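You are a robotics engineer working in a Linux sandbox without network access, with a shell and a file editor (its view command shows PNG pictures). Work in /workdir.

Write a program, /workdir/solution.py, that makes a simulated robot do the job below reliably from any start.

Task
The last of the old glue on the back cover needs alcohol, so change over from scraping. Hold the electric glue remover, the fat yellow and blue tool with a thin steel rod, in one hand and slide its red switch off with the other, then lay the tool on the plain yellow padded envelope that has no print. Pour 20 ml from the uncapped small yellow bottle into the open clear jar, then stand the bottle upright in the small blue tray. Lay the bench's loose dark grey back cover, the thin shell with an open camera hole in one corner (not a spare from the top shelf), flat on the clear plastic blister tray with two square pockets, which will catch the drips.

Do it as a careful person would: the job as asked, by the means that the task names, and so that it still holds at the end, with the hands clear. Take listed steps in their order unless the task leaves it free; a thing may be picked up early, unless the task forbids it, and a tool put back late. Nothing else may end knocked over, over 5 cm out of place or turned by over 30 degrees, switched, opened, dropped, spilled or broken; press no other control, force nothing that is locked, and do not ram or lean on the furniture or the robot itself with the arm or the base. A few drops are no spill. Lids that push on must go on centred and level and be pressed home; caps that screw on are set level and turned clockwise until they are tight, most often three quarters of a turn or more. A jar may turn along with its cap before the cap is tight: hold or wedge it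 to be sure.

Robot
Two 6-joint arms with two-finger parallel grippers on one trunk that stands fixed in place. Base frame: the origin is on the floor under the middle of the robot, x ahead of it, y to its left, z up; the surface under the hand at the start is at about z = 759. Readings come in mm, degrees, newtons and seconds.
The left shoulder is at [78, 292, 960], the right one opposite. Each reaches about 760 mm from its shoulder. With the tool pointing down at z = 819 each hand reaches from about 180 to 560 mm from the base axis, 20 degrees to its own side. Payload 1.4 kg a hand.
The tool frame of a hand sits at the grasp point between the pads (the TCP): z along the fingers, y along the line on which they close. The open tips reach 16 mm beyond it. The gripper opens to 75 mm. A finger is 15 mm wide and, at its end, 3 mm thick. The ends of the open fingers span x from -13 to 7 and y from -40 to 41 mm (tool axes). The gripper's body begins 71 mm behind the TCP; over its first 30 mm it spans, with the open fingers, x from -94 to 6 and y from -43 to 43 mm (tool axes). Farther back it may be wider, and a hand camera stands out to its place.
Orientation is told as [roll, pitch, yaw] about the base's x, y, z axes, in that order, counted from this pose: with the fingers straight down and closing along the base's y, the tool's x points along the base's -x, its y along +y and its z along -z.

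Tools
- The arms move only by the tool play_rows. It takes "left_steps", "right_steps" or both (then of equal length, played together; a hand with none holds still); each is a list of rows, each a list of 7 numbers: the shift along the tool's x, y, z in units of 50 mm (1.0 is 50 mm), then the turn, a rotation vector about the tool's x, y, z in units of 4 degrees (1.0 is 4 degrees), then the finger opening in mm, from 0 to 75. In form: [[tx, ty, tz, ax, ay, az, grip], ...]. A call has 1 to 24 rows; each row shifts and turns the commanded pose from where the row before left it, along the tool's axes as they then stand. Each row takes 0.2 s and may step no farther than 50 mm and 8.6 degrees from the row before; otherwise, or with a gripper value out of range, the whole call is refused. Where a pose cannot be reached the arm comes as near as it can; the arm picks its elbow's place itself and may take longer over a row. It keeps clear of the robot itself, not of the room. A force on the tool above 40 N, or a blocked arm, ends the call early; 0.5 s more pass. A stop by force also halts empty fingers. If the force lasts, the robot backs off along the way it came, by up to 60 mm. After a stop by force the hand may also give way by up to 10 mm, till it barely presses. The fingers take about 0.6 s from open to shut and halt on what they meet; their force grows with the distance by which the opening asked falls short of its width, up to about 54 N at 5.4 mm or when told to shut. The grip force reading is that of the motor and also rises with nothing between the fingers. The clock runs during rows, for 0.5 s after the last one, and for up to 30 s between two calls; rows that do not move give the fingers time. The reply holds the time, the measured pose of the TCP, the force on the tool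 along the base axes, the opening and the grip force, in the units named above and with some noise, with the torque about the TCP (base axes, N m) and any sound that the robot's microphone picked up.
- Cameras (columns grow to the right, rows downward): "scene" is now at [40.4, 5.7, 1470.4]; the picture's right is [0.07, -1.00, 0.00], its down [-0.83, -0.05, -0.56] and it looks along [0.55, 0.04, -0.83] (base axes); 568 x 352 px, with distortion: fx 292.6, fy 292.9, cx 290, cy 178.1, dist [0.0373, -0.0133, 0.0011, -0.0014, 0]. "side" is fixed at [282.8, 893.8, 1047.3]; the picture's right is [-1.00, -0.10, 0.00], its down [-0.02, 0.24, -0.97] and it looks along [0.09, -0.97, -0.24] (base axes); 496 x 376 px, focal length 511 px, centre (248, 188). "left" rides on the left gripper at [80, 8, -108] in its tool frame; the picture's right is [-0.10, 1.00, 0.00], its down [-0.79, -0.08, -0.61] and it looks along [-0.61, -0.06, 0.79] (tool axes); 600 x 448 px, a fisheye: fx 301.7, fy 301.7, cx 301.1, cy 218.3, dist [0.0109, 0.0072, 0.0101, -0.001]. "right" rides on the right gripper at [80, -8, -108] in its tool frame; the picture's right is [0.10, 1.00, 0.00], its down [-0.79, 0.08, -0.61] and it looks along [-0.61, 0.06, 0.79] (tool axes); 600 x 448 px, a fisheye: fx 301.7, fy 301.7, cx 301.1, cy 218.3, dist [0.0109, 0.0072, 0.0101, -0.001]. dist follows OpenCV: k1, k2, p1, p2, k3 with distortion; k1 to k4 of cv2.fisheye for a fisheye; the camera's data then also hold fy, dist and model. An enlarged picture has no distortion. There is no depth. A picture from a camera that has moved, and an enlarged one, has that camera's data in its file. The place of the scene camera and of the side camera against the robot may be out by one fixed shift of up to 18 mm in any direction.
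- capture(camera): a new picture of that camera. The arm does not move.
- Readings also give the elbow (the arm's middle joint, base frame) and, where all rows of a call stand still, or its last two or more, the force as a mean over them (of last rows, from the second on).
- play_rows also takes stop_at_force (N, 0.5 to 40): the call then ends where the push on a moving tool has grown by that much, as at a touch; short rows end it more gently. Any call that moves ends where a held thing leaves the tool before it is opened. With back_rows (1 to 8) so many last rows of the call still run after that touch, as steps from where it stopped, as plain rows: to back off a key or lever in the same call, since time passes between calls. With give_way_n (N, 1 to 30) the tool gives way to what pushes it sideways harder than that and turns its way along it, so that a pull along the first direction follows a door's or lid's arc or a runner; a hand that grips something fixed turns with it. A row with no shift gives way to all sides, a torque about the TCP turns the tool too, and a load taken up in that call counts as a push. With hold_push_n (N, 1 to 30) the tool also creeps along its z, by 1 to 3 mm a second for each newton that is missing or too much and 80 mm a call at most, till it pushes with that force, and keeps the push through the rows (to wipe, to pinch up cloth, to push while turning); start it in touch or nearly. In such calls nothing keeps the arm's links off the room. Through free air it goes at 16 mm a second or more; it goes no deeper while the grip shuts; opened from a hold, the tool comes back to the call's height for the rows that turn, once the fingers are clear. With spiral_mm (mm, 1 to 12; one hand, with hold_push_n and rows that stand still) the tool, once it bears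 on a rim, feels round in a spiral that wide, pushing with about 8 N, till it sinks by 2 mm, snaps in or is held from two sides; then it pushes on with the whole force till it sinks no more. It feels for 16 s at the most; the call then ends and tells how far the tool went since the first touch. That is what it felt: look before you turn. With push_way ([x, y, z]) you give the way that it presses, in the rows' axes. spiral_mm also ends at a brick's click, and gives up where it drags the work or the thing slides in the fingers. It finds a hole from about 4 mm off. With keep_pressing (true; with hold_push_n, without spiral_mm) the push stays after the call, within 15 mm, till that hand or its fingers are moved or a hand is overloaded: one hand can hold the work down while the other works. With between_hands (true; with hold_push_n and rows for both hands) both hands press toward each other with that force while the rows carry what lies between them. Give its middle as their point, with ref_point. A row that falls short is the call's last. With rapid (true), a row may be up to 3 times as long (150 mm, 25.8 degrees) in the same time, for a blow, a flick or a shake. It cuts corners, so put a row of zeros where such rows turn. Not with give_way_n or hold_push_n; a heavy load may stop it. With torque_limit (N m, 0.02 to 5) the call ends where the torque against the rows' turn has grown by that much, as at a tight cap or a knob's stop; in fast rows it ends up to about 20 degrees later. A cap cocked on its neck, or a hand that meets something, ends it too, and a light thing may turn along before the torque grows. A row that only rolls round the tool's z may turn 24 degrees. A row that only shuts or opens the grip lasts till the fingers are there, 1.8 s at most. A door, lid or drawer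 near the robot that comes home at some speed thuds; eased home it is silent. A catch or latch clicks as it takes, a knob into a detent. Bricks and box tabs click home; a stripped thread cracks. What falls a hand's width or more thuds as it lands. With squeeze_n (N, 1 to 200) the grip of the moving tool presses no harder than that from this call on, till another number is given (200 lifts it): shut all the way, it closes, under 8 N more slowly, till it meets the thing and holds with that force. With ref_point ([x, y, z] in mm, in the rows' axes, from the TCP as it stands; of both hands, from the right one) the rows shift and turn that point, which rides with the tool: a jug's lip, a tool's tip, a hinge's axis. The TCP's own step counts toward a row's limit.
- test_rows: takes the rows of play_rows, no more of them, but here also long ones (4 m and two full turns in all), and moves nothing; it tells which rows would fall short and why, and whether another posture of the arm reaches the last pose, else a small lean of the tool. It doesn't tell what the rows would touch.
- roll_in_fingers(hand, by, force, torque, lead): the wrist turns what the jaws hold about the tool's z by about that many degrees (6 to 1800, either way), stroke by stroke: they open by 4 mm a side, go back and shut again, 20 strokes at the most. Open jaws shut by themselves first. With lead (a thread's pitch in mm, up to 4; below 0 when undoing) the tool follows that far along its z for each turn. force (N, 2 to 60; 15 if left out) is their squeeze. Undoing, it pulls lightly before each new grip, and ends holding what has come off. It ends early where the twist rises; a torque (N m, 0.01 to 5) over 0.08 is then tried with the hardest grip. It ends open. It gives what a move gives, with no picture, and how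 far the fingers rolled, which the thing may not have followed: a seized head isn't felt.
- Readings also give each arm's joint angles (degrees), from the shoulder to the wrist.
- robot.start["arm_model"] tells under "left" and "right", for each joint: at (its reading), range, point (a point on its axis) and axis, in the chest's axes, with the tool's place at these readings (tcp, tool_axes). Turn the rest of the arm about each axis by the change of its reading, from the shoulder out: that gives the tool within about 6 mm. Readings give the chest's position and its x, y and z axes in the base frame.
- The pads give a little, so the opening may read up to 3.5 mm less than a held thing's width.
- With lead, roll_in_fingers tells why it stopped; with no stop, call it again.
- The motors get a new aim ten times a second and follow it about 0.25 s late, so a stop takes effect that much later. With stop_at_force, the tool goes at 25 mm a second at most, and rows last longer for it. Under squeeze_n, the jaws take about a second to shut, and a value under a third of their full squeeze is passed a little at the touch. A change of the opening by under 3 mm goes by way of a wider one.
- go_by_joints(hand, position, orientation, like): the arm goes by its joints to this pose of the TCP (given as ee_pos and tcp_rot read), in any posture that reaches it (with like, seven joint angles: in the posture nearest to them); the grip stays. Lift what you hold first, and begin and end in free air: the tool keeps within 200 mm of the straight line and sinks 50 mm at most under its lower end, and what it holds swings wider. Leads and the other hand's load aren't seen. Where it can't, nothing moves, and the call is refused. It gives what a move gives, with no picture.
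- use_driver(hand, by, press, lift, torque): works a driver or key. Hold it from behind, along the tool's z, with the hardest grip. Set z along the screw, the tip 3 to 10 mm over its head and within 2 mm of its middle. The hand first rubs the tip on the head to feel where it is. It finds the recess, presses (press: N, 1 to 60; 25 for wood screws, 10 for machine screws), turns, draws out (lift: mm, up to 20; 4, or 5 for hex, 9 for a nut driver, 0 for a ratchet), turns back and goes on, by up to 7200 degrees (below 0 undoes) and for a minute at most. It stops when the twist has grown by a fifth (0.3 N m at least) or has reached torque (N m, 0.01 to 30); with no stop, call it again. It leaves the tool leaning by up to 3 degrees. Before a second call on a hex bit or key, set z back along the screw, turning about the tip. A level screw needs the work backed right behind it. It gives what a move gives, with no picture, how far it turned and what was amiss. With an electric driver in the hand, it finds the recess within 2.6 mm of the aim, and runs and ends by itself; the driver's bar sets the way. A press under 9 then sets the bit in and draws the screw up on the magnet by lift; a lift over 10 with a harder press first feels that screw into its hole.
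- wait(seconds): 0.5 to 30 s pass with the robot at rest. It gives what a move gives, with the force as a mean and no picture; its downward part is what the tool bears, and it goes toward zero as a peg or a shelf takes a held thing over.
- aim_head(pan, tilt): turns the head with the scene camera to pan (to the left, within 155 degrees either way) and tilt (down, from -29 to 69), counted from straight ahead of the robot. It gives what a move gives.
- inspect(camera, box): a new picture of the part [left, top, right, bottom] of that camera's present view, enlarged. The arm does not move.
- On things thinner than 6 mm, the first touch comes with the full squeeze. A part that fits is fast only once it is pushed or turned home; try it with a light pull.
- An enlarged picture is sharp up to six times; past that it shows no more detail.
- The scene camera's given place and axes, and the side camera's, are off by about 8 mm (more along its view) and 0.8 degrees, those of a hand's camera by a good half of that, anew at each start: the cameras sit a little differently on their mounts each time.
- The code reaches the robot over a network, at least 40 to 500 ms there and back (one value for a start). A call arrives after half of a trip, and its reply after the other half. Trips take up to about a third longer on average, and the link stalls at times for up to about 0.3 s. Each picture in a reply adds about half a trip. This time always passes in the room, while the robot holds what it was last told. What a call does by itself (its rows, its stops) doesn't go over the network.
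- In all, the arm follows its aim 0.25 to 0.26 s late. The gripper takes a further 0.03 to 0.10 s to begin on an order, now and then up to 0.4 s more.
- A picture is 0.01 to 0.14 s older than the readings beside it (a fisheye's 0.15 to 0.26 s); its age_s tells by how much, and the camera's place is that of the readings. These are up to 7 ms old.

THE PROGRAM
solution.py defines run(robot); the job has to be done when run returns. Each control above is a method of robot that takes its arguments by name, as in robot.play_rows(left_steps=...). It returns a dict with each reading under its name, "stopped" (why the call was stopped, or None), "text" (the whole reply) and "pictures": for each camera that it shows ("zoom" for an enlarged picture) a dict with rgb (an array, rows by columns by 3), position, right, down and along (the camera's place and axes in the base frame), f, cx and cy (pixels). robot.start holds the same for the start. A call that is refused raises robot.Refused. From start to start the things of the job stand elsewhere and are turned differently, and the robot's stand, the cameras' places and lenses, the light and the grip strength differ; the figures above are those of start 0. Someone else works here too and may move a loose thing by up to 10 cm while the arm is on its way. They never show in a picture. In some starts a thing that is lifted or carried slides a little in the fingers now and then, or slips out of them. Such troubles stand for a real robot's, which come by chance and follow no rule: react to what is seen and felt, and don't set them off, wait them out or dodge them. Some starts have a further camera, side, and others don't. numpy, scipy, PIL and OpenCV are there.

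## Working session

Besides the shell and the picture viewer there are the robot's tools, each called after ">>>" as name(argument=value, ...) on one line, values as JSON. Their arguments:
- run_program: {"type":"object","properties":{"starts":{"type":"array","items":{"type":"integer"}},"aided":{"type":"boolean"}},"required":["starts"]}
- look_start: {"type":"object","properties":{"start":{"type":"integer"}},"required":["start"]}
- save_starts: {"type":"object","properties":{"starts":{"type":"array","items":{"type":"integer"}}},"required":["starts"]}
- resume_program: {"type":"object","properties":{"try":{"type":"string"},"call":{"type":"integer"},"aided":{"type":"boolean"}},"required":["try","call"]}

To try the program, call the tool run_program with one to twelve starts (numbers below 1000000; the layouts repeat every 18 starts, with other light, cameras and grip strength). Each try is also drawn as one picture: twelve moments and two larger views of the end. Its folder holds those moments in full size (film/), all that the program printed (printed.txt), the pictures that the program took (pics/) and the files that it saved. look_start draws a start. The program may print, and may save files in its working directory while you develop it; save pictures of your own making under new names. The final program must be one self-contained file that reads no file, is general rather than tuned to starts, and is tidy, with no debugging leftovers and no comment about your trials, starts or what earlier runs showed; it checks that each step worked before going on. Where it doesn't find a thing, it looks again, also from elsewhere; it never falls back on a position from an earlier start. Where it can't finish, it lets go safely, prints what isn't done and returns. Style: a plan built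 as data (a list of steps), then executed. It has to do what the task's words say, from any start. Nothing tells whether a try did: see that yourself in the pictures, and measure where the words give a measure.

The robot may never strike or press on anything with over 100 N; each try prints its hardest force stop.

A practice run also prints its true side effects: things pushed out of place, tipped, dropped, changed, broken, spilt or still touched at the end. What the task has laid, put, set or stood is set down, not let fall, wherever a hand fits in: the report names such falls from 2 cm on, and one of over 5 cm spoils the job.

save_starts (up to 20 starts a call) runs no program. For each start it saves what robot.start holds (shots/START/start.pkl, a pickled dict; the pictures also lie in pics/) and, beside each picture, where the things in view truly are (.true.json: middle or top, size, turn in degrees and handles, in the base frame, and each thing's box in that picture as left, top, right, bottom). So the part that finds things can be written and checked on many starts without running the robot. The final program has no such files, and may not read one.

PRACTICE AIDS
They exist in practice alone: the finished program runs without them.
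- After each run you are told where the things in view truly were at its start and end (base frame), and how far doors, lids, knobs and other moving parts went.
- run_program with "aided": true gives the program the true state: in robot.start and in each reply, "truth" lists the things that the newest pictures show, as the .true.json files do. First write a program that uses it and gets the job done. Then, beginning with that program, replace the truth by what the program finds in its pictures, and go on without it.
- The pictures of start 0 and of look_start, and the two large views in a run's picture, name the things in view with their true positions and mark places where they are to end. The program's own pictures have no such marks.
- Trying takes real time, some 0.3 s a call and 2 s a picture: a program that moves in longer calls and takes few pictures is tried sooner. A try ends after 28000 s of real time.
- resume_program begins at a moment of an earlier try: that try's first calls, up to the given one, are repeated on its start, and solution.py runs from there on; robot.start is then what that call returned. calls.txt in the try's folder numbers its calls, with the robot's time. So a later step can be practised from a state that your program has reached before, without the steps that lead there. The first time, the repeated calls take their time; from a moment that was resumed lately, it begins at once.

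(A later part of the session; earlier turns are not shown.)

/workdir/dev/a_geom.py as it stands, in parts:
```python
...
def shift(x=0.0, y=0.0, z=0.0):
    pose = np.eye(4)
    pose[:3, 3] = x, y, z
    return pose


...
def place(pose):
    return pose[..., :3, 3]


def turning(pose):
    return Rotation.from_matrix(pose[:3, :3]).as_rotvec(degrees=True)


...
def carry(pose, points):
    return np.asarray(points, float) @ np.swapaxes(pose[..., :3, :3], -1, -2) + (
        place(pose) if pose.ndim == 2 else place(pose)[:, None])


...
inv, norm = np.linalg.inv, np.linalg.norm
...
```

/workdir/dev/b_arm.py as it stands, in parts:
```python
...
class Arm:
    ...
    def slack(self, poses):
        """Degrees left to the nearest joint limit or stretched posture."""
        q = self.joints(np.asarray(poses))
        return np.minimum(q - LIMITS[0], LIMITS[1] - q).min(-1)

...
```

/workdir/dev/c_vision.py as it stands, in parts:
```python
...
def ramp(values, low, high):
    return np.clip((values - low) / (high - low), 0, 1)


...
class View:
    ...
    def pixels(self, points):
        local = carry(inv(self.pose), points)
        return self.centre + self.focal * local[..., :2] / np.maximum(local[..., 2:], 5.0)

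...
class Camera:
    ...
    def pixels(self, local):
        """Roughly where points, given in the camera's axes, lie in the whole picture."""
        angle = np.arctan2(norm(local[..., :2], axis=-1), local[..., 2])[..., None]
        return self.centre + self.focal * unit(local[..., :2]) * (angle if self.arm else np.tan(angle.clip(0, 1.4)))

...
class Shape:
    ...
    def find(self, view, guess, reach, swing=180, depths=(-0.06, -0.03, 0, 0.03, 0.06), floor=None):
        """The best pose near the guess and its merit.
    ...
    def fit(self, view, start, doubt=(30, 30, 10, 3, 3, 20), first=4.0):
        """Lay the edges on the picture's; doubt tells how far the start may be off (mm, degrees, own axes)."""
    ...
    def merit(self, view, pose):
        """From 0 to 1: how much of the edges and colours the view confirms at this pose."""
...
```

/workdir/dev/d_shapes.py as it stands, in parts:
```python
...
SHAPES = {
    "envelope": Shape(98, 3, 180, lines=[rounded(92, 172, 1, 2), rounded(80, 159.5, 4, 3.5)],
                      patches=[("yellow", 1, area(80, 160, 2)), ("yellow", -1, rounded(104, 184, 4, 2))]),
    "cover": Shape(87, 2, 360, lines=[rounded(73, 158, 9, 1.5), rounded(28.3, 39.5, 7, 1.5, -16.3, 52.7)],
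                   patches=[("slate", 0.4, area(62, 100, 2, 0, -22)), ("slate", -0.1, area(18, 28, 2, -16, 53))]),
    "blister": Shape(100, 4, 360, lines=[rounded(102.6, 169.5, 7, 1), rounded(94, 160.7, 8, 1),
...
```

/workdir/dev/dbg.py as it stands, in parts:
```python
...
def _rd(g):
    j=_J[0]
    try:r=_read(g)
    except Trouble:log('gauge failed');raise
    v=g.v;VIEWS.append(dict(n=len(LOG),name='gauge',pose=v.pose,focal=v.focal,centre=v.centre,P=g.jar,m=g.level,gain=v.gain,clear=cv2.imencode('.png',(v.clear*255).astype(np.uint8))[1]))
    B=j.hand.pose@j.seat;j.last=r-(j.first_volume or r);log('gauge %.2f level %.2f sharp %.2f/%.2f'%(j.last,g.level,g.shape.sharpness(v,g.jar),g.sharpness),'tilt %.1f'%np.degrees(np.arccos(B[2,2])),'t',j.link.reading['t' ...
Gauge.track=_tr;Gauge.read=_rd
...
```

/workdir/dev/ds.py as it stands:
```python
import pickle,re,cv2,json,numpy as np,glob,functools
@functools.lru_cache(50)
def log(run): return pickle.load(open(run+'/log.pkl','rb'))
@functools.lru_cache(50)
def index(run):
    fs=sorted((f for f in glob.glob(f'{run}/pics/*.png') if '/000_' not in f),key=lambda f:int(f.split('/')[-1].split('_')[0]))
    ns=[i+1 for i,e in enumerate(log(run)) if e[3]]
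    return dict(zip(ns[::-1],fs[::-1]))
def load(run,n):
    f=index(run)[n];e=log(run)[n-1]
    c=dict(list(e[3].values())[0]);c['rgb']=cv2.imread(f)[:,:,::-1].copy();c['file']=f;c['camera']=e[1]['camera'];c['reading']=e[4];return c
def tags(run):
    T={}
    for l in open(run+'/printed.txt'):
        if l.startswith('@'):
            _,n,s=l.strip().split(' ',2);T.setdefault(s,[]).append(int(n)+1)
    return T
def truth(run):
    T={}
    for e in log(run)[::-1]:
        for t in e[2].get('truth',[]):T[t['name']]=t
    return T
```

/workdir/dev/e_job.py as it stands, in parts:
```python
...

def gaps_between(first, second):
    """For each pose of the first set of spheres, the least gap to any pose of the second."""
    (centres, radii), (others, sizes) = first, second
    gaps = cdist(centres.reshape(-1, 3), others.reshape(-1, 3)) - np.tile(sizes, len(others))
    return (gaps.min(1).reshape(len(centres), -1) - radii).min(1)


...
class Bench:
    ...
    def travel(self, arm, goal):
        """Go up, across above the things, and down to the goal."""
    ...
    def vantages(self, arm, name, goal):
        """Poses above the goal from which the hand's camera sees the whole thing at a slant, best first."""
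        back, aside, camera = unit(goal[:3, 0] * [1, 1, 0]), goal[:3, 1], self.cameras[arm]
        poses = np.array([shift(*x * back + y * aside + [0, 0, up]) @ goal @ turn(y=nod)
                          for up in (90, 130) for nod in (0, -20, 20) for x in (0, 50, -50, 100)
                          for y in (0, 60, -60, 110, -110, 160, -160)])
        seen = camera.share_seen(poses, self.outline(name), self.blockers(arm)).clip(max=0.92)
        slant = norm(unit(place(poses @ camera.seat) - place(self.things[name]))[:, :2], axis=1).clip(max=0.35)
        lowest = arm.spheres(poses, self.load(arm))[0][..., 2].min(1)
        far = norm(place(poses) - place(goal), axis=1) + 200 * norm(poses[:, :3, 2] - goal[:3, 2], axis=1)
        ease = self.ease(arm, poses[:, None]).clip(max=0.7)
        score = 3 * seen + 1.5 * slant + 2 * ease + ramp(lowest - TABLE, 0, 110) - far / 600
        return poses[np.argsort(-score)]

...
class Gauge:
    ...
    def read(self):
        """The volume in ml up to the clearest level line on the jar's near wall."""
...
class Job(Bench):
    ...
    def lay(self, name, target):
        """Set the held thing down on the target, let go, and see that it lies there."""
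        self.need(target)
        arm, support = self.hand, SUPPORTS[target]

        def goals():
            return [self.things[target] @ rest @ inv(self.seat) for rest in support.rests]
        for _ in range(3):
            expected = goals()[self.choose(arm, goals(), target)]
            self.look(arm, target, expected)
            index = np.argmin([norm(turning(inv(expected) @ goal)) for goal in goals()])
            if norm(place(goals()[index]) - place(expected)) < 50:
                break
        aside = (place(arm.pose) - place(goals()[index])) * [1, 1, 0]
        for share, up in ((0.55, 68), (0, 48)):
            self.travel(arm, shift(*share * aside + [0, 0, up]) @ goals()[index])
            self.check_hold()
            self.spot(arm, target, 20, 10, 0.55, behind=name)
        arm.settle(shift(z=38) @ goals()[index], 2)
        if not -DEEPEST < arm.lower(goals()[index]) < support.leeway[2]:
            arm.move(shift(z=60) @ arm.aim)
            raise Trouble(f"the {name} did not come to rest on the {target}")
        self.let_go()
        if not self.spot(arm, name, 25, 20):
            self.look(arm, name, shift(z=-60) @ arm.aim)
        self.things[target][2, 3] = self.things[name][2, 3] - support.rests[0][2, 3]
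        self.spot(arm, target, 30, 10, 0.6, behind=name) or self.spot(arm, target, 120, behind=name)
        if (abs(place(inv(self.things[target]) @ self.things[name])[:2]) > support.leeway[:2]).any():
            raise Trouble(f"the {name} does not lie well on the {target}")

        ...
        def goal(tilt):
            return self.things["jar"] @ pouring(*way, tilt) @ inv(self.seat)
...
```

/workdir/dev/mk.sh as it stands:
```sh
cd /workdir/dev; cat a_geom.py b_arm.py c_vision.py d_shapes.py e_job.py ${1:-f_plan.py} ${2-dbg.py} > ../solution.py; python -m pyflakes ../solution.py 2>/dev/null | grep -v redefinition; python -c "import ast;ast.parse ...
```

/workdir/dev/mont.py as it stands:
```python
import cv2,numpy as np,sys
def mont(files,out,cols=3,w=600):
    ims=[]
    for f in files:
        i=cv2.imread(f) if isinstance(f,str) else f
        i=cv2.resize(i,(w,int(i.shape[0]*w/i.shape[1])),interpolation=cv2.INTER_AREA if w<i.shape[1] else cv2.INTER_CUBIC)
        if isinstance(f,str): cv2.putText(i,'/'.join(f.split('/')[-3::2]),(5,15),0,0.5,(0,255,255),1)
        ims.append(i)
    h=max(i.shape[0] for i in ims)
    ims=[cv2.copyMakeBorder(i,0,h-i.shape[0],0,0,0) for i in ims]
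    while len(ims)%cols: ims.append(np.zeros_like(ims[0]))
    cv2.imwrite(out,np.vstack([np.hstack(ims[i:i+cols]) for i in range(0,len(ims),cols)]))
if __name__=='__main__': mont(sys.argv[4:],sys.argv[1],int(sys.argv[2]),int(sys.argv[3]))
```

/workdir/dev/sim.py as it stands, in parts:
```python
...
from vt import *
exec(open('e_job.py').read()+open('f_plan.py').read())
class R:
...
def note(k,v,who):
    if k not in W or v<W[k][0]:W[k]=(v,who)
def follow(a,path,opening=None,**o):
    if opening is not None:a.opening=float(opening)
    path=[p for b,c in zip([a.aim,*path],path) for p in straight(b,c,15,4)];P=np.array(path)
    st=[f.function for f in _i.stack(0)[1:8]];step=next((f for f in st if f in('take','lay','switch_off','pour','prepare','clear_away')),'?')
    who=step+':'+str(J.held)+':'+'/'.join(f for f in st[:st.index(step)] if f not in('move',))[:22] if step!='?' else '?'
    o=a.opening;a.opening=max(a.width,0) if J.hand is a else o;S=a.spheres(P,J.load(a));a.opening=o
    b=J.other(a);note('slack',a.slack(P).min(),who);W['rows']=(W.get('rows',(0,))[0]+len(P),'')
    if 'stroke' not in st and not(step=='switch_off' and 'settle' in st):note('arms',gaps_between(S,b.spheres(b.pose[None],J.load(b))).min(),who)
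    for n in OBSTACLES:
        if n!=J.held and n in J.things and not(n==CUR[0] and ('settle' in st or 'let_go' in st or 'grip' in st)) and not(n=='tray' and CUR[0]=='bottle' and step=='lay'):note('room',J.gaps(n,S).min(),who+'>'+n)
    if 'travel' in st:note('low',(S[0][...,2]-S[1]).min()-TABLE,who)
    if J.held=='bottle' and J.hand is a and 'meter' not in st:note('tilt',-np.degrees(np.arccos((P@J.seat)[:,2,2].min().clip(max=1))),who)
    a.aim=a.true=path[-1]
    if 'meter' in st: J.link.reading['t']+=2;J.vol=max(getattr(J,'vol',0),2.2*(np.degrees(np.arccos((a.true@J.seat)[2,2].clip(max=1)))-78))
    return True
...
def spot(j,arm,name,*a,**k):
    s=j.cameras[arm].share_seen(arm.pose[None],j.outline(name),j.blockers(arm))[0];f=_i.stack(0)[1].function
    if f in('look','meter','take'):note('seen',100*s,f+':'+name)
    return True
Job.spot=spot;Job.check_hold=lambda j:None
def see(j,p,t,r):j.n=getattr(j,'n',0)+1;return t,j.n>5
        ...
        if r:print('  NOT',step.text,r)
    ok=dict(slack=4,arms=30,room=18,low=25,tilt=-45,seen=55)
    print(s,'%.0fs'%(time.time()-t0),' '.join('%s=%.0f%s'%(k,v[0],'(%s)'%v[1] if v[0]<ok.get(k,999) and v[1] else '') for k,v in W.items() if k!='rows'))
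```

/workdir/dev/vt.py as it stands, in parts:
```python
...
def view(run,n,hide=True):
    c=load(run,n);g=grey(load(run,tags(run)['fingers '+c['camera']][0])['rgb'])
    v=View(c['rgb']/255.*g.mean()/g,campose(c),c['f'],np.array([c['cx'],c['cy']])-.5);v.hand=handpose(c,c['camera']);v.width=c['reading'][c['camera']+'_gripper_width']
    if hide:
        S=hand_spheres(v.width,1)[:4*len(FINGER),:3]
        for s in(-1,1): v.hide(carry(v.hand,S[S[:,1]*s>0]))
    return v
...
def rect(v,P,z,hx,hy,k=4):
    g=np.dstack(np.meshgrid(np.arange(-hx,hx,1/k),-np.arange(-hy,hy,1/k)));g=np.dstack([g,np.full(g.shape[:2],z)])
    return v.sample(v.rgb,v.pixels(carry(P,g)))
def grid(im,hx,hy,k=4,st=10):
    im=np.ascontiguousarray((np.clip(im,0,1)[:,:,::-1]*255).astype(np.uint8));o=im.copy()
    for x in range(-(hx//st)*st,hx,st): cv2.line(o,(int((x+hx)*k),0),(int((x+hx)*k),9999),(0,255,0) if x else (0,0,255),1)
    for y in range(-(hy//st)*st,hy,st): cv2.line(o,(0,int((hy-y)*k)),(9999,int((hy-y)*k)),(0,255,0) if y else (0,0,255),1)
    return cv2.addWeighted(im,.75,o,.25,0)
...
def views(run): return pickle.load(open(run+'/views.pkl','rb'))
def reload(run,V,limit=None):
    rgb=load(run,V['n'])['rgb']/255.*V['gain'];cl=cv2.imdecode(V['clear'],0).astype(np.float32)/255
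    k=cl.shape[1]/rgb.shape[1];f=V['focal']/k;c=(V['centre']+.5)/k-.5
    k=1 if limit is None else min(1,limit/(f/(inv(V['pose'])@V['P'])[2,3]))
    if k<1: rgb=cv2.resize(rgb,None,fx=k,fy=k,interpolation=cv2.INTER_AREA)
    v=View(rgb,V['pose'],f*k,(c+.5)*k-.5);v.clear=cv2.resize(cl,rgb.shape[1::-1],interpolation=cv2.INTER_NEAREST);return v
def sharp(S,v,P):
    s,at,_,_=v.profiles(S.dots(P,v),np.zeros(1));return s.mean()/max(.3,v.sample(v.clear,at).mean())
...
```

```bash
cd /workdir/dev; cat > ed.py <<'E'
def sub(f,*pairs):
    s=open(f).read()
    for a,b in pairs:
        assert s.count(a)==1,(f,s.count(a),a)
        s=s.replace(a,b)
    open(f,'w').write(s)
E
python - <<'E'
from ed import sub
sub('e_job.py',
('''        ease = self.ease(arm, poses[:, None]).clip(max=0.7)
''','''        ways_down = [[halfway(pose, goal)] for pose in poses]
        ease = np.minimum(self.ease(arm, poses[:, None]), self.ease(arm, ways_down, name)).clip(max=0.7)
'''),
('''def gaps_between(''','''def halfway(vantage, goal):
    """A pose on the way down from the vantage to the goal."""
    return shift(*0.55 * (place(vantage) - place(goal))[:2], 68) @ goal


def gaps_between('''),
('''        aside = (place(arm.pose) - place(goals()[index])) * [1, 1, 0]
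        for share, up in ((0.55, 68), (0, 48)):
            self.travel(arm, shift(*share * aside + [0, 0, up]) @ goals()[index])
''','''        for aside in (True, False):
            self.travel(arm, halfway(arm.pose, goals()[index]) if aside else shift(z=48) @ goals()[index])
'''))
sub('sim.py',("    if f in('look','meter','take'):note('seen',100*s,f+':'+name)\n","    if f in('look','meter','take'):note('seen',100*s,f+':'+name)\n    if name=='blister' and J.held:W['bl']=(0,W.get('bl',(0,''))[1]+'%.0f '%(100*s))\n"),
("note('slack',a.slack(P).min(),who);","note('slack',a.slack(P[-1:]).min() if 'park' not in st else 99,who);"),
("ok=dict(slack=4,arms=30,room=18,","ok=dict(slack=4,arms=24,room=15,"))
E
cat > simall.sh <<'E'
(python sim.py $1 $2 0 1 2 3 4 5 6 7 8 > /tmp/a.txt & python sim.py $1 $2 9 10 11 12 13 14 15 16 17 >/tmp/b.txt; wait); cat /tmp/a.txt /tmp/b.txt | sed 's/ [0-9]*s / /; s/ arms=25//; s/ low=50//; s/ hands=0/ /; s/ post=.*slack[0-9-]*)//; s/ tilt=-[23][0-9]//'
E
sh simall.sh 0 0
```

```text
0 slack=10 room=16 seen=78 (llr) bl=0(100 72 30 )
1 slack=9 room=16 seen=70 (llr) bl=0(96 49 18 )
2 slack=13 room=16 seen=69 (llr) bl=0(93 47 19 )
3 slack=7 room=16 seen=67 (lrr) bl=0(100 47 24 )
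4 slack=8 room=16 seen=69 (llr) bl=0(93 49 19 )
5 slack=7 room=10(lay:None:grip/let_go>jar) seen=59 (llr) bl=0(99 60 11 )
6 slack=13 room=16 seen=69 (llr) bl=0(100 43 19 )
7 slack=11 room=10(take:None:settle>jar) seen=69 (llr) bl=0(93 49 19 )
8 slack=8 room=16 seen=78 (llr) bl=0(100 72 27 )
9 slack=5 room=16 seen=70 (llr) bl=0(96 49 18 )
10 slack=12 room=16 seen=69 (llr) bl=0(92 47 19 )
11 slack=11 room=16 seen=78 (lrr) bl=0(92 60 30 )
12 slack=11 room=16 seen=69 (llr) bl=0(93 47 19 )
13 slack=10 room=16 seen=59 (llr) bl=0(99 60 10 )
14 slack=9 room=8(take:None:settle>jar) seen=70 (llr) bl=0(92 48 18 )
15 slack=10 room=14(take:bottle:grip>tray) seen=69 (lrr) bl=0(92 47 19 )
16 slack=11 room=16 seen=68 (llr) bl=0(100 47 11 )
17 slack=10 room=16 seen=69 (llr) bl=0(92 47 19 )
```

```bash
cd /workdir/dev; cat t7.py | head -30; python t7.py 2>&1 | tail -12 | cut -c1-200; sh mk.sh
```

```text
from vt import *
def scene(r):
    cs=[load(r,n) for n in tags(r)['tile']]
    v=stitched([View(c['rgb']/255.,campose(c),c['f'],np.array([c['cx'],c['cy']])-.5) for c in cs])
    g=v.sample(v.rgb,v.pixels(area(220,800,TABLE,390))).reshape(-1,3);g=np.median(g,0)
    return View(v.rgb*g.mean()/g,v.pose,v.focal,v.centre)
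if __name__=='__main__':
  ims=[]
  for r in RUNS:
    v=scene(r);o=[];t0=time.time();im=None
    for k in('envelope','tool','tray','bottle','jar','cover','blister','cap'):
        S=SHAPES[k];P,m=S.find(v,shift(450,30,TABLE),(320,480),depths=(0,))
        o.append('%s %.2f %s'%(k,m,np.round(place(P)-place(tpose(r,k))).astype(int) if k!='cap' else np.round(place(P))))
        d=draw(v,S,P);im=d if im is None else np.where((d[...,1:2]>200)&(d[...,2:]<100),d,im)
        if k in('envelope','tool'):v.hide(carry(P,np.vstack([S.lines[:,:3],*S.solids])))
    print(r[-1],'%.0fs'%(time.time()-t0),' | '.join(o));ims.append(im)
  mont(ims,'/tmp/m.png',3,600)
0 47s envelope 0.95 [-12  19  -2] | tool 0.81 [-18  23   8] | tray 1.00 [-11  19   3] | bottle 0.93 [-3 23 -5] | jar 0.93 [-3 24 -9] | cover 1.00 [ 0 19 -7] | blister 0.89 [-7 25  6] | cap 0.64 [485. 
1 45s envelope 0.90 [  6 -10  11] | tool 0.80 [ 2 -7 17] | tray 1.00 [ 9 -7 11] | bottle 0.91 [17 -7 -1] | jar 0.96 [11 -7  5] | cover 1.00 [11 -6  9] | blister 0.94 [14 -8  6] | cap 0.64 [514. 451. 7
2 41s envelope 0.94 [ -5 -21   6] | tool 0.82 [-11 -23  10] | tray 1.00 [ -9 -18  11] | bottle 0.96 [ -4 -20  -1] | jar 0.94 [ -1 -20  -1] | cover 1.00 [-11 -18   7] | blister 0.88 [-12 -18  12] | cap
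3 46s envelope 0.96 [-6 15  4] | tool 0.80 [-10  14   9] | tray 1.00 [-9 16  7] | bottle 0.92 [-3 14 -2] | jar 0.95 [-3 17 -1] | cover 0.93 [-5 15 -3] | blister 0.85 [-1 12 -7] | cap 0.64 [498. 470. 7
4 42s envelope 0.94 [-1  4  6] | tool 0.78 [-3  5 11] | tray 1.00 [-5  4 15] | bottle 0.96 [ 6  5 -3] | jar 0.93 [ 8  6 -2] | cover 1.00 [0 5 5] | blister 0.77 [2 5 8] | cap 0.62 [556. 460. 755.]
5 39s envelope 0.97 [-4 17  8] | tool 0.81 [-7 19 10] | tray 1.00 [-2 21  3] | bottle 0.97 [ 3 20 -9] | jar 0.93 [  6  21 -13] | cover 0.99 [ 0 20 -6] | blister 0.72 [ 2 19 -8] | cap 0.67 [452. 474. 7
```

>>> run_program(starts=[14,9,6,18,19,22])

```text
start 14: the program ran to its end; ended at 725 s after 407 calls; force stops 0; side effects: none; picture: runs/009_start14/film.png
truly, at the start (base frame, mm): electric glue remover middle [633.0, 229.0, 772.0], turned -38.0 degrees; glue remover switch middle [632.0, 229.0, 787.0], slid to 6.0 (shut 0.0, open 6.0); wide padded envelope middle [364.0, 382.0, 761.0], turned -28.0 degrees; yellow needle bottle middle [455.0, 105.0, 806.0], turned -163.0 degrees; alcohol jar middle [517.0, 227.0, 791.0], turned 53.0 degrees; screw tray middle [398.0, 26.0, 765.0], turned -15.0 degrees; phone back cover middle [350.0, -196.0, 760.0], turned -17.0 degrees; two-pocket blister tray middle [531.0, -205.0, 762.0], turned 65.0 degrees; charging cable middle [636.0, -300.0, 763.0]; replacement screen middle [708.0, -157.0, 761.0], turned -29.0 degrees; clamping rubber band middle [745.0, -245.0, 766.0]; rubber-banded phone middle [745.0, -245.0, 766.0], turned -24.0 degrees; glue tube cap middle [780.0, -380.0, 773.0], turned -90.0 degrees; charging plug middle [646.0, 1.0, 767.0], turned -9.0 degrees; charging board middle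 [702.0, -45.0, 761.0], turned -94.0 degrees; glue tube middle [790.0, -117.0, 772.0], turned -66.0 degrees
truly, at the end (base frame, mm): electric glue remover middle [363.0, 379.0, 774.0], turned 61.0 degrees; wide padded envelope middle [364.0, 382.0, 760.0], turned -28.0 degrees; yellow needle bottle middle [399.0, 29.0, 809.0], turned 7.0 degrees; alcohol jar middle [517.0, 227.0, 791.0], turned 53.0 degrees; screw tray middle [398.0, 26.0, 765.0], turned -15.0 degrees; phone back cover middle [534.0, -206.0, 768.0], turned -120.0 degrees; two-pocket blister tray middle [531.0, -209.0, 762.0], turned 65.0 degrees; glue remover rod middle [400.0, 447.0, 775.0], turned to 3952778.3 degrees (shut 0.0, open 360.0); needle cap middle [550.0, 500.0, 783.0], turned -90.0 degrees; jar lid middle [550.0, 600.0, 765.0], turned -90.0 degrees
truly, parts that move: glue remover switch slides from 0 (shut) to 6 (open) mm: 6 at the start, 6 to 6 on the way, 6 at the end; screwdriver swivel turns from 0 (shut) to 360 (open) degrees: 0 at the start, 0 to 0 on the way, 0 at the end; glue remover rod turns from 0 (shut) to 360 (open) degrees: 297444 at the start, 297444 to 3.95278e+06 on the way, 3.95278e+06 at the end; charging port slides from 0 (shut) to 0 (open) mm: -0 at the start, -0 to -0 on the way, -0 at the end; glue tube nozzle slides from 0 (shut) to 0 (open) mm: -0 at the start, -0 to -0 on the way, -0 at the end
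61 switch_off the glue remover is not to be seen in the other hand
92 switch_off the glue remover is not to be seen in the other hand
123 switch_off the glue remover is not to be seen in the other hand
153 switch_off the glue remover is not to be seen in the other hand
182 switch_off the glue remover is not to be seen in the other hand
Not done: slide the glue remover's switch off (the glue remover is not to be seen in the other hand)
ml 21.0 calls 407

start 9: the program ran to its end; ended at 720 s after 455 calls; force stops 0; side effects: none; picture: runs/009_start9/film.png
truly, at the start (base frame, mm): electric glue remover middle [683.0, 78.0, 772.0], turned -38.0 degrees; wide padded envelope middle [460.0, 213.0, 761.0], turned -100.0 degrees; yellow needle bottle middle [502.0, -18.0, 806.0], turned 50.0 degrees; alcohol jar middle [445.0, 62.0, 791.0], turned 2.0 degrees; screw tray middle [408.0, -36.0, 765.0], turned -106.0 degrees; phone back cover middle [414.0, -352.0, 760.0], turned -43.0 degrees; two-pocket blister tray middle [579.0, -328.0, 761.0], turned -6.0 degrees; jar lid middle [600.0, 450.0, 765.0], turned -90.0 degrees; needle cap middle [600.0, 350.0, 783.0], turned -90.0 degrees
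truly, at the end (base frame, mm): electric glue remover middle [454.0, 212.0, 774.0], turned -10.0 degrees; glue remover switch middle [447.0, 213.0, 789.0], slid to 0.0 (shut 0.0, open 6.0); wide padded envelope middle [461.0, 213.0, 760.0], turned -100.0 degrees; yellow needle bottle middle [503.0, -10.0, 806.0], turned 39.0 degrees; alcohol jar middle [445.0, 62.0, 791.0], turned 2.0 degrees; screw tray middle [393.0, -20.0, 765.0], turned -111.0 degrees; phone back cover middle [569.0, -328.0, 764.0], turned 174.0 degrees; two-pocket blister tray middle [580.0, -327.0, 761.0], turned -6.0 degrees; jar lid middle [600.0, 450.0, 765.0], turned -90.0 degrees; needle cap middle [600.0, 350.0, 783.0], turned -90.0 degrees; glue remover rod middle [530.0, 198.0, 775.0], turned to 1553833.5 degrees (shut 0.0, open 360.0)
truly, parts that move: glue remover switch slides from 0 (shut) to 6 (open) mm: 6 at the start, -0 to 6 on the way, 0 at the end; glue remover rod turns from 0 (shut) to 360 (open) degrees: 268436 at the start, 268436 to 1.55383e+06 on the way, 1.55383e+06 at the end; screwdriver swivel turns from 0 (shut) to 360 (open) degrees: 0 at the start, 0 to 0 on the way, 0 at the end; charging port slides from 0 (shut) to 0 (open) mm: -0 at the start, -0 to -0 on the way, -0 at the end
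37 take the tool is not in the hand
87 switch_off the glue remover is not to be seen in the other hand
180 take the fingers did not get round the bottle
321 lay the bottle did not come to rest on the tray
337 lay the bottle did not come to rest on the tray
352 lay the bottle did not come to rest on the tray
367 lay the bottle did not come to rest on the tray
381 lay the bottle did not come to rest on the tray
Not done: stand the bottle in the blue tray (the bottle did not come to rest on the tray)
ml 19.1 calls 455

start 6: the program ran to its end; ended at 777 s after 490 calls; force stops 0; side effects: something was spilt; picture: runs/009_start6/film.png
truly, at the start (base frame, mm): electric glue remover middle [533.0, 229.0, 772.0], turned -38.0 degrees; glue remover switch middle [532.0, 229.0, 787.0], slid to 6.0 (shut 0.0, open 6.0); wide padded envelope middle [271.0, 395.0, 761.0], turned 140.0 degrees; yellow needle bottle middle [411.0, 56.0, 806.0], turned -106.0 degrees; alcohol jar middle [381.0, 168.0, 791.0], turned -165.0 degrees; screw tray middle [276.0, 153.0, 765.0], turned 55.0 degrees; phone back cover middle [264.0, -231.0, 760.0], turned -29.0 degrees; two-pocket blister tray middle [405.0, -169.0, 763.0], turned 166.0 degrees; charging cable middle [535.0, -299.0, 764.0]; clamping rubber band middle [645.0, -245.0, 766.0]; rubber-banded phone middle [645.0, -245.0, 766.0], turned -24.0 degrees; replacement screen middle [608.0, -157.0, 761.0], turned -29.0 degrees; glue tube cap middle [680.0, -380.0, 773.0], turned -90.0 degrees; charging board middle [602.0, -45.0, 761.0], turned -94.0 degrees; needle cap middle [450.0, 500.0, 783.0], turned -90.0 degrees; charging plug middle [546.0, 1.0, 767.0], turned -9.0 degrees
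truly, at the end (base frame, mm): electric glue remover middle [275.0, 395.0, 774.0], turned 65.0 degrees; wide padded envelope middle [271.0, 395.0, 760.0], turned 140.0 degrees; yellow needle bottle middle [276.0, 149.0, 809.0], turned -95.0 degrees; alcohol jar middle [381.0, 168.0, 791.0], turned -165.0 degrees; screw tray middle [277.0, 154.0, 765.0], turned 55.0 degrees; phone back cover middle [385.0, -169.0, 764.0], turned -15.0 degrees; two-pocket blister tray middle [387.0, -169.0, 761.0], turned 167.0 degrees; glue remover rod middle [308.0, 465.0, 775.0], turned to 4240225.2 degrees (shut 0.0, open 360.0); needle cap middle [450.0, 500.0, 783.0], turned -90.0 degrees; jar lid middle [450.0, 600.0, 765.0], turned -90.0 degrees; charging cable middle [535.0, -297.0, 762.0]; microfibre cloth middle [598.0, -655.0, 761.0]
truly, parts that move: glue remover switch slides from 0 (shut) to 6 (open) mm: 6 at the start, 6 to 6 on the way, 6 at the end; screwdriver swivel turns from 0 (shut) to 360 (open) degrees: 0 at the start, 0 to 0 on the way, 0 at the end; glue remover rod turns from 0 (shut) to 360 (open) degrees: 281430 at the start, 281430 to 4.24023e+06 on the way, 4.24023e+06 at the end; charging port slides from 0 (shut) to 0 (open) mm: 0 at the start, 0 to 0 on the way, 0 at the end
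71 switch_off the glue remover is not to be seen in the other hand
103 switch_off the glue remover is not to be seen in the other hand
131 switch_off the glue remover is not to be seen in the other hand
149 switch_off the glue remover is not to be seen in the other hand
185 switch_off the glue remover is not to be seen in the other hand
Not done: slide the glue remover's switch off (the glue remover is not to be seen in the other hand)
436 lay the cover does not lie well on the blister
ml 20.2 calls 490

start 18: the program ran to its end; ended at 530 s after 332 calls; force stops 0; side effects: none; picture: runs/009_start18/film.png
truly, at the start (base frame, mm): electric glue remover middle [583.0, 179.0, 772.0], turned -38.0 degrees; wide padded envelope middle [284.0, 321.0, 761.0], turned -171.0 degrees; yellow needle bottle middle [477.0, 3.0, 806.0], turned 17.0 degrees; alcohol jar middle [481.0, 126.0, 791.0], turned -105.0 degrees; screw tray middle [357.0, 145.0, 765.0], turned 178.0 degrees; phone back cover middle [304.0, -244.0, 760.0], turned 8.0 degrees; two-pocket blister tray middle [483.0, -223.0, 762.0], turned -61.0 degrees; charging cable middle [585.0, -346.0, 763.0]; replacement screen middle [658.0, -207.0, 761.0], turned -29.0 degrees; clamping rubber band middle [695.0, -295.0, 766.0]; rubber-banded phone middle [695.0, -295.0, 766.0], turned -24.0 degrees; charging plug middle [596.0, -49.0, 767.0], turned -9.0 degrees; charging board middle [652.0, -95.0, 761.0], turned -94.0 degrees; glue tube cap middle [730.0, -430.0, 773.0], turned -90.0 degrees; glue tube middle [740.0, -167.0, 772.0], turned -66.0 degrees; SIM tray middle [691.0, -66.0, 763.0], turned -103.0 degrees
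truly, at the end (base frame, mm): electric glue remover middle [283.0, 322.0, 774.0], turned -65.0 degrees; wide padded envelope middle [282.0, 319.0, 760.0], turned -171.0 degrees; yellow needle bottle middle [357.0, 148.0, 809.0], turned 55.0 degrees; alcohol jar middle [481.0, 126.0, 791.0], turned -105.0 degrees; screw tray middle [357.0, 145.0, 765.0], turned 178.0 degrees; phone back cover middle [483.0, -227.0, 766.0], turned 121.0 degrees; two-pocket blister tray middle [485.0, -224.0, 762.0], turned -61.0 degrees; glue remover rod middle [316.0, 252.0, 775.0], turned to 732778.3 degrees (shut 0.0, open 360.0); needle cap middle [500.0, 450.0, 783.0], turned -90.0 degrees; jar lid middle [500.0, 550.0, 765.0], turned -90.0 degrees; charging cable middle [594.0, -319.0, 769.0]
truly, parts that move: glue remover switch slides from 0 (shut) to 6 (open) mm: 6 at the start, -0 to 6 on the way, 0 at the end; screwdriver swivel turns from 0 (shut) to 360 (open) degrees: 0 at the start, 0 to 0 on the way, 0 at the end; glue remover rod turns from 0 (shut) to 360 (open) degrees: 273234 at the start, 273234 to 732778 on the way, 732778 at the end; charging port slides from 0 (shut) to 0 (open) mm: -0 at the start, -0 to -0 on the way, -0 at the end
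65 switch_off the glue remover is not to be seen in the other hand
ml 20.2 calls 332

start 19: the program ran to its end; ended at 635 s after 397 calls; force stops 0; side effects: none; picture: runs/009_start19/film.png
truly, at the start (base frame, mm): electric glue remover middle [583.0, 179.0, 772.0], turned -38.0 degrees; wide padded envelope middle [316.0, 384.0, 761.0], turned -53.0 degrees; yellow needle bottle middle [440.0, -11.0, 806.0], turned -85.0 degrees; alcohol jar middle [401.0, 152.0, 791.0], turned 131.0 degrees; screw tray middle [329.0, -92.0, 765.0], turned 154.0 degrees; phone back cover middle [406.0, -294.0, 760.0], turned -77.0 degrees; two-pocket blister tray middle [476.0, -149.0, 762.0], turned 100.0 degrees; charging cable middle [585.0, -351.0, 763.0]; replacement screen middle [658.0, -207.0, 761.0], turned -29.0 degrees; clamping rubber band middle [695.0, -295.0, 766.0]; rubber-banded phone middle [695.0, -295.0, 766.0], turned -24.0 degrees; charging plug middle [596.0, -49.0, 767.0], turned -9.0 degrees; charging board middle [652.0, -95.0, 761.0], turned -94.0 degrees; glue tube cap middle [730.0, -430.0, 773.0], turned -90.0 degrees; glue tube middle [740.0, -167.0, 772.0], turned -66.0 degrees; green screwdriver middle [773.0, -192.0, 766.0], turned 99.0 degrees
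truly, at the end (base frame, mm): electric glue remover middle [321.0, 382.0, 774.0], turned 52.0 degrees; wide padded envelope middle [316.0, 384.0, 760.0], turned -53.0 degrees; yellow needle bottle middle [327.0, -94.0, 809.0], turned 100.0 degrees; alcohol jar middle [401.0, 152.0, 791.0], turned 131.0 degrees; screw tray middle [329.0, -92.0, 765.0], turned 154.0 degrees; phone back cover middle [481.0, -151.0, 767.0], turned -80.0 degrees; two-pocket blister tray middle [476.0, -149.0, 762.0], turned 100.0 degrees; glue remover rod middle [369.0, 443.0, 774.0], turned to 1474519.2 degrees (shut 0.0, open 360.0); needle cap middle [500.0, 450.0, 783.0], turned -90.0 degrees; jar lid middle [500.0, 550.0, 765.0], turned -90.0 degrees; charging cable middle [585.0, -351.0, 763.0]
truly, parts that move: glue remover switch slides from 0 (shut) to 6 (open) mm: 6 at the start, -0 to 6 on the way, 0 at the end; screwdriver swivel turns from 0 (shut) to 360 (open) degrees: 0 at the start, 0 to 0 on the way, -0 at the end; glue remover rod turns from 0 (shut) to 360 (open) degrees: 279920 at the start, 279920 to 1.47452e+06 on the way, 1.47452e+06 at the end; charging port slides from 0 (shut) to 0 (open) mm: -0.1 at the start, -0.1 to -0.1 on the way, -0.1 at the end; screwdriver swivel turns from 0 (shut) to 360 (open) degrees: 0 at the start, 0 to 0 on the way, 0 at the end; screwdriver swivel turns from 0 (shut) to 360 (open) degrees: -0 at the start, -0 to -0 on the way, -0 at the end
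65 switch_off the glue remover is not to be seen in the other hand
91 switch_off the glue remover is not to be seen in the other hand
119 switch_off the glue remover is not to be seen in the other hand
ml 18.8 calls 397

start 22: the program ran to its end; ended at 540 s after 332 calls; force stops 0; side effects: none; picture: runs/009_start22/film.png
truly, at the start (base frame, mm): electric glue remover middle [633.0, 179.0, 772.0], turned -38.0 degrees; wide padded envelope middle [422.0, 328.0, 761.0], turned 32.0 degrees; yellow needle bottle middle [393.0, -68.0, 806.0], turned -110.0 degrees; alcohol jar middle [468.0, -18.0, 791.0], turned -171.0 degrees; screw tray middle [378.0, 109.0, 765.0], turned 53.0 degrees; phone back cover middle [323.0, -272.0, 760.0], turned 14.0 degrees; two-pocket blister tray middle [510.0, -218.0, 761.0], turned 37.0 degrees; charging cable middle [636.0, -351.0, 763.0]; replacement screen middle [708.0, -207.0, 761.0], turned -29.0 degrees; clamping rubber band middle [745.0, -295.0, 766.0]; rubber-banded phone middle [745.0, -295.0, 766.0], turned -24.0 degrees; charging plug middle [646.0, -49.0, 767.0], turned -9.0 degrees; needle cap middle [550.0, 450.0, 783.0], turned -90.0 degrees; jar lid middle [550.0, 550.0, 765.0], turned -90.0 degrees; glue tube cap middle [780.0, -430.0, 773.0], turned -90.0 degrees; glue tube middle [790.0, -167.0, 772.0], turned -66.0 degrees
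truly, at the end (base frame, mm): electric glue remover middle [421.0, 331.0, 774.0], turned -59.0 degrees; wide padded envelope middle [422.0, 328.0, 760.0], turned 32.0 degrees; yellow needle bottle middle [380.0, 105.0, 809.0], turned -82.0 degrees; alcohol jar middle [468.0, -18.0, 791.0], turned -171.0 degrees; screw tray middle [378.0, 109.0, 765.0], turned 53.0 degrees; phone back cover middle [510.0, -217.0, 765.0], turned 40.0 degrees; two-pocket blister tray middle [519.0, -223.0, 761.0], turned 37.0 degrees; glue remover rod middle [461.0, 265.0, 775.0], turned to 1067945.4 degrees (shut 0.0, open 360.0); needle cap middle [550.0, 450.0, 783.0], turned -90.0 degrees; jar lid middle [550.0, 550.0, 765.0], turned -90.0 degrees
truly, parts that move: glue remover switch slides from 0 (shut) to 6 (open) mm: 6 at the start, -0 to 6 on the way, 0 at the end; screwdriver swivel turns from 0 (shut) to 360 (open) degrees: 0 at the start, 0 to 0 on the way, 0 at the end; glue remover rod turns from 0 (shut) to 360 (open) degrees: 269891 at the start, 269891 to 1.06795e+06 on the way, 1.06795e+06 at the end; charging port slides from 0 (shut) to 0 (open) mm: 0 at the start, 0 to 0 on the way, 0 at the end
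30 take the tool is not in the hand
ml 19.3 calls 332
```

```bash
cd /workdir/runs; for s in 14 6 18 19 22 9; do echo "== $s"; grep -E "see_switch|^[0-9]+ switch|lowered" 009_start$s/log.txt | head -14 | sed -E 's/see tool see_switch ([0-9.]+).*/\1/; s/switch //; s/ tip//' | awk '{$1="";printf "%s",$0}'; echo; done; cd 009_start14; a=$(grep "see_switch" log.txt | head -3 | tail -2| awk '{printf "v%03d_tool.jpg ",$1}'); cd ..; b=$(grep "see_switch" 009_start22/log.txt | sed -n '3,8p' | awk '{printf "009_start22/v%03d_tool.jpg ",$1}'); python ../dev/mont.py /tmp/m.png 4 400 $(for f in $a; do echo 009_start14/$f; done) $b
```

```text
== 14
 0.65 F [41.2 5.8 49.6] 0.55 F [25.7 -2.3 40.8] lowered -2.1 0.34 0.67 F [42.5 5.3 48.4] 0.49 F [25.9 -1.9 43.1] lowered -3.2 0.42 F [10.6 -1.9 25. ] 0.42
== 6
 0.65 F [44.9 11.2 51.1] 0.63 F [22.5 -2.9 45.6] lowered -13.0 0.35 0.66 F [44.4 10.5 50.5] 0.63 F [23.7 -2.3 45. ] lowered -12.7 0.34 0.66 F [43.7 12.2 51.2]
== 18
 0.74 F [46.6 0.2 56. ] 0.69 F [25.1 -1.1 41.9] lowered -1.8 0.60 F [ 9.6 -2.2 24.1] 0.56 F [ 9.7 -2.3 24.2] 0.53 F [ 6.4 -3. 24.4] 0.49 F [ 2.8 -2.7 24.2] 0.45
== 19
 0.70 F [49.7 -0.9 57.7] 0.63 F [25. -3.4 43.5] lowered -1.5 0.47 F [ 8.9 -3.3 24.7] 0.43 F [ 5.6 -2.4 24.4] 0.40 N [ 1.7 -3.9 24.7] 0.38 0.71 F [48. 0.4 59.6]
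== 22
 0.74 F [44.3 -4.6 71.2] 0.73 F [25.2 -3.7 45.4] lowered -2.1 0.59 F [ 9.3 -3.7 24. ] 0.57 F [ 6.7 -2.5 24. ] 0.53 F [ 2.2 -3.4 23.9] 0.50 F [-0. -3.4 23.8] 0.46
== 9
 0.75 F [35.6 -4.9 69.9] 0.71 F [24.7 -2.4 45.3] lowered -1.5 0.56 F [12.2 -4.9 24.9] 0.50 F [10. -5.8 24.1] 0.42 F [ 6.2 -4.6 24. ] 0.41 F [ 2.6 -3.2 23.9] 0.39
```

View /tmp/m.png

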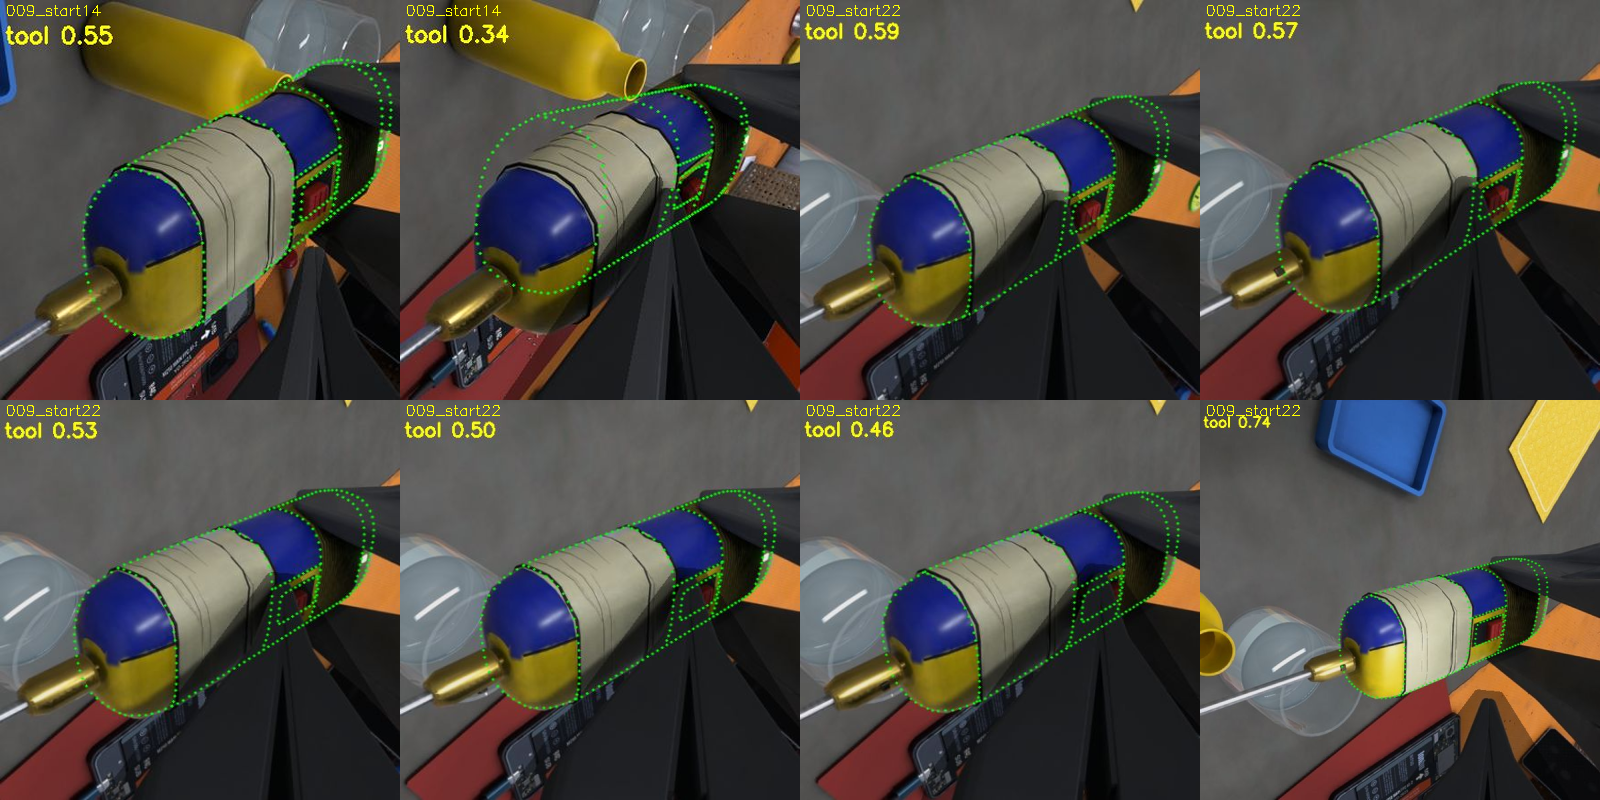

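```bash
cd /workdir/dev; cat > t23.py <<'E'
from vt import *
import glob
S=SHAPES['tool'];ims=[]
for run in sorted(glob.glob('/workdir/runs/009*')):
  L=[V for V in views(run) if V['name']=='tool' and V['who'][0]=='see_switch'];o=[]
  for V in [L[1],L[2],L[-1]]:
    v=reload(run,V);P=V['P']
    im=rect(v,P@shift(-38,0,0),25,12,12,6);ims.append(grid(im,12,12,6,4))
  for V in [V for V in L if V['who'][1]=='stroke'][:4]:
    v=reload(run,V);g=V['guess'];r=[]
    for G in(g,):
      P=S.fit(v,G,(10,10,10,6,6,6),6.0);r.append('%.2f/%.2f'%(S.merit(v,P),sharp(S,v,P)))
      P,m=S.find(v,G,35,15,np.linspace(-.24,.12,7));r.append('%.2f/%.2f %s'%(m,sharp(S,v,P),np.round(np.r_[place(inv(g)@P),turning(inv(g)@P)]).astype(int)))
    o.append('%.2f '%V['m']+' '.join(r))
  print(run[-7:],' | '.join(o))
mont(ims,'/tmp/m.png',9,144)
E
python t23.py
```

```text
start14 
start18 
start19 
start22 
_start6 
_start9 
```

View /tmp/m.png

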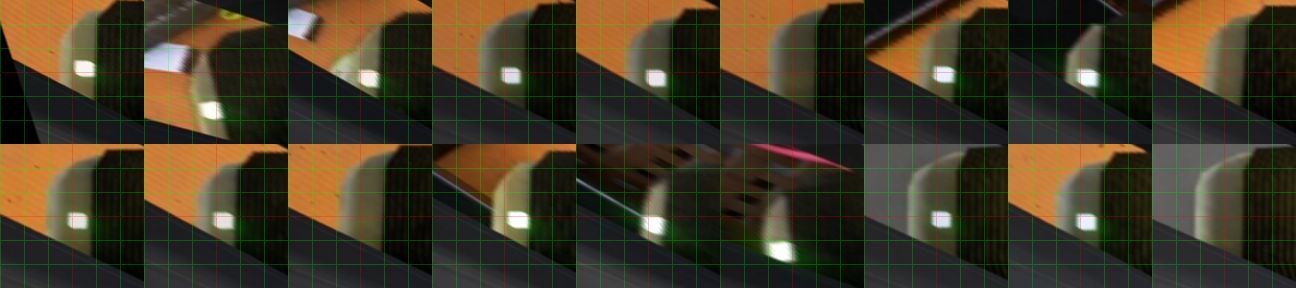

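```bash
cd /workdir/dev; cat > t23.py <<'E'
from vt import *
import glob
def glow(view,tool):
    r,g,b=cv2.split(view.rgb)
    lamp=cv2.GaussianBlur(ramp(np.minimum(r,b),.55,.7),(0,0),4)*cv2.GaussianBlur(ramp(g-np.maximum(r,b),.02,.08),(0,0),4)
    at=view.pixels(carry(tool,[(-36.5,0,25)]))[0];mask=np.zeros(lamp.shape,np.uint8)
    cv2.circle(mask,tuple(map(int,at)),int(view.focal*22/norm(place(view.pose)-carry(tool,(-36.5,0,25)))),1,-1)
    return (lamp*mask).max()
for run in sorted(glob.glob('/workdir/runs/00[789]*')):
  L=[V for V in views(run) if V['name']=='tool' and V['who'][0]=='see_switch']
  print(run[-10:],' '.join('%s%.0f'%('s'*('stroke' in V['who']),1000*glow(reload(run,V),V['guess'])) for V in L[-14:]))
E
python t23.py
```

```text
007_start2 86 151 0 0
007_start3 107 211 144 161
007_start7 
08_start14 105 175 85 188 66 110
008_start2 96 167 0 0
008_start6 49 222 131 212 126 224 0 0
008_start7 92 168 0 0
008_start8 81 178 0 90
008_start9 80 195 91 155 113 176 113 158 0 0
09_start14 97 165 s153 s174 s173 100 178 s143 s132 115 179 s148 s147 s143
09_start18 119 176 s199 s181 s201 s200 s167 s0 0 0
09_start19 s188 157 231 s205 s205 s197 s199 s0 s0 s0 s0 s0 0 0
09_start22 105 181 s179 s184 s192 s187 s0 0 0
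009_start6 s210 72 228 s237 47 221 s223 s223 101 230 s220 s211 s206 s210
009_start9 s201 s219 s213 146 209 s204 s229 s217 s205 s213 s223 s0 0 0
```

```bash
cd /workdir/dev; cat > t24.py <<'E'
exec(open('t23.py').read().split('for run')[0])
ims=[]
for run,ks in(('007_start3',(-3,-1)),('008_start14',(-3,-1)),('008_start8',(-3,-1))):
  run='/workdir/runs/'+run;L=[V for V in views(run) if V['name']=='tool' and V['who'][0]=='see_switch']
  for k in ks:
    v=reload(run,L[k]);x,y=map(int,v.pixels(carry(L[k]['guess'],[(-36.5,0,25)]))[0]);im=cv2.copyMakeBorder(v.rgb,99,99,99,99,0)[y+9:y+189,x+9:x+189];ims.append((im[:,:,::-1]*255).astype(np.uint8))
mont(ims,'/tmp/m.png',6,230)
E
python t24.py; cd ../runs/009_start6; python ../../dev/sm.py 009_start6 | tail -7 | cut -c1-900
```

```text
  209 TAKE bot:sp.98@-3.89@-6.84@-6 bot:ch.76.76
  236 POUR jar:sp.93 bot:ch.76 jar:wa.97 bot:ch.76 jar:sp.95 bot:ch.75 jar:sp.96 bot:ch.76 jar:sp.95 bot:ch.76 jar:sp.94 bot:ch.76 jar:sp.94 bot:ch.76 jar:sp.95 bot:ch.76 jar:sp.97 bot:ch.77 jar:sp.97 bot:ch.78 jar:sp.96 bot:ch.79 jar:sp.96 bot:ch.75 jar:sp.88 bot:ch.77 g6 9 9 10 12 15 16 15 15 16 16 18 18 18 18 18 18 18 19 20 20
  340 LAY tra:sp.98@-4 bot:ch.78 tra:sp.73@-2 bot:ch.77 tra:sp.76@-5 <low -17.6> bot:sp.84@-4 tra:sp.98@-5
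  377 TAKE cov:sp.98@101@9.97@9 <low -10.7> cov:ch.93.94
  407 LAY bli:sp.95@16 cov:ch.95 bli:sp.67@-8 cov:ch.95 bli:sp.26@8 <low -4.6> cov:sp.98@15 bli:sp.49@-7.77@5 !!lay Trouble('the cover does not lie well on the bl
  436 TAKE cov:sp.99@14.99@13.95@13 <low -9.8> cov:ch.91.95
  463 LAY bli:sp.97@16 cov:ch.94 bli:sp.77@14 cov:ch.94 bli:sp.36@3 <low -1.2> cov:sp1@15 bli:sp.85@13
```

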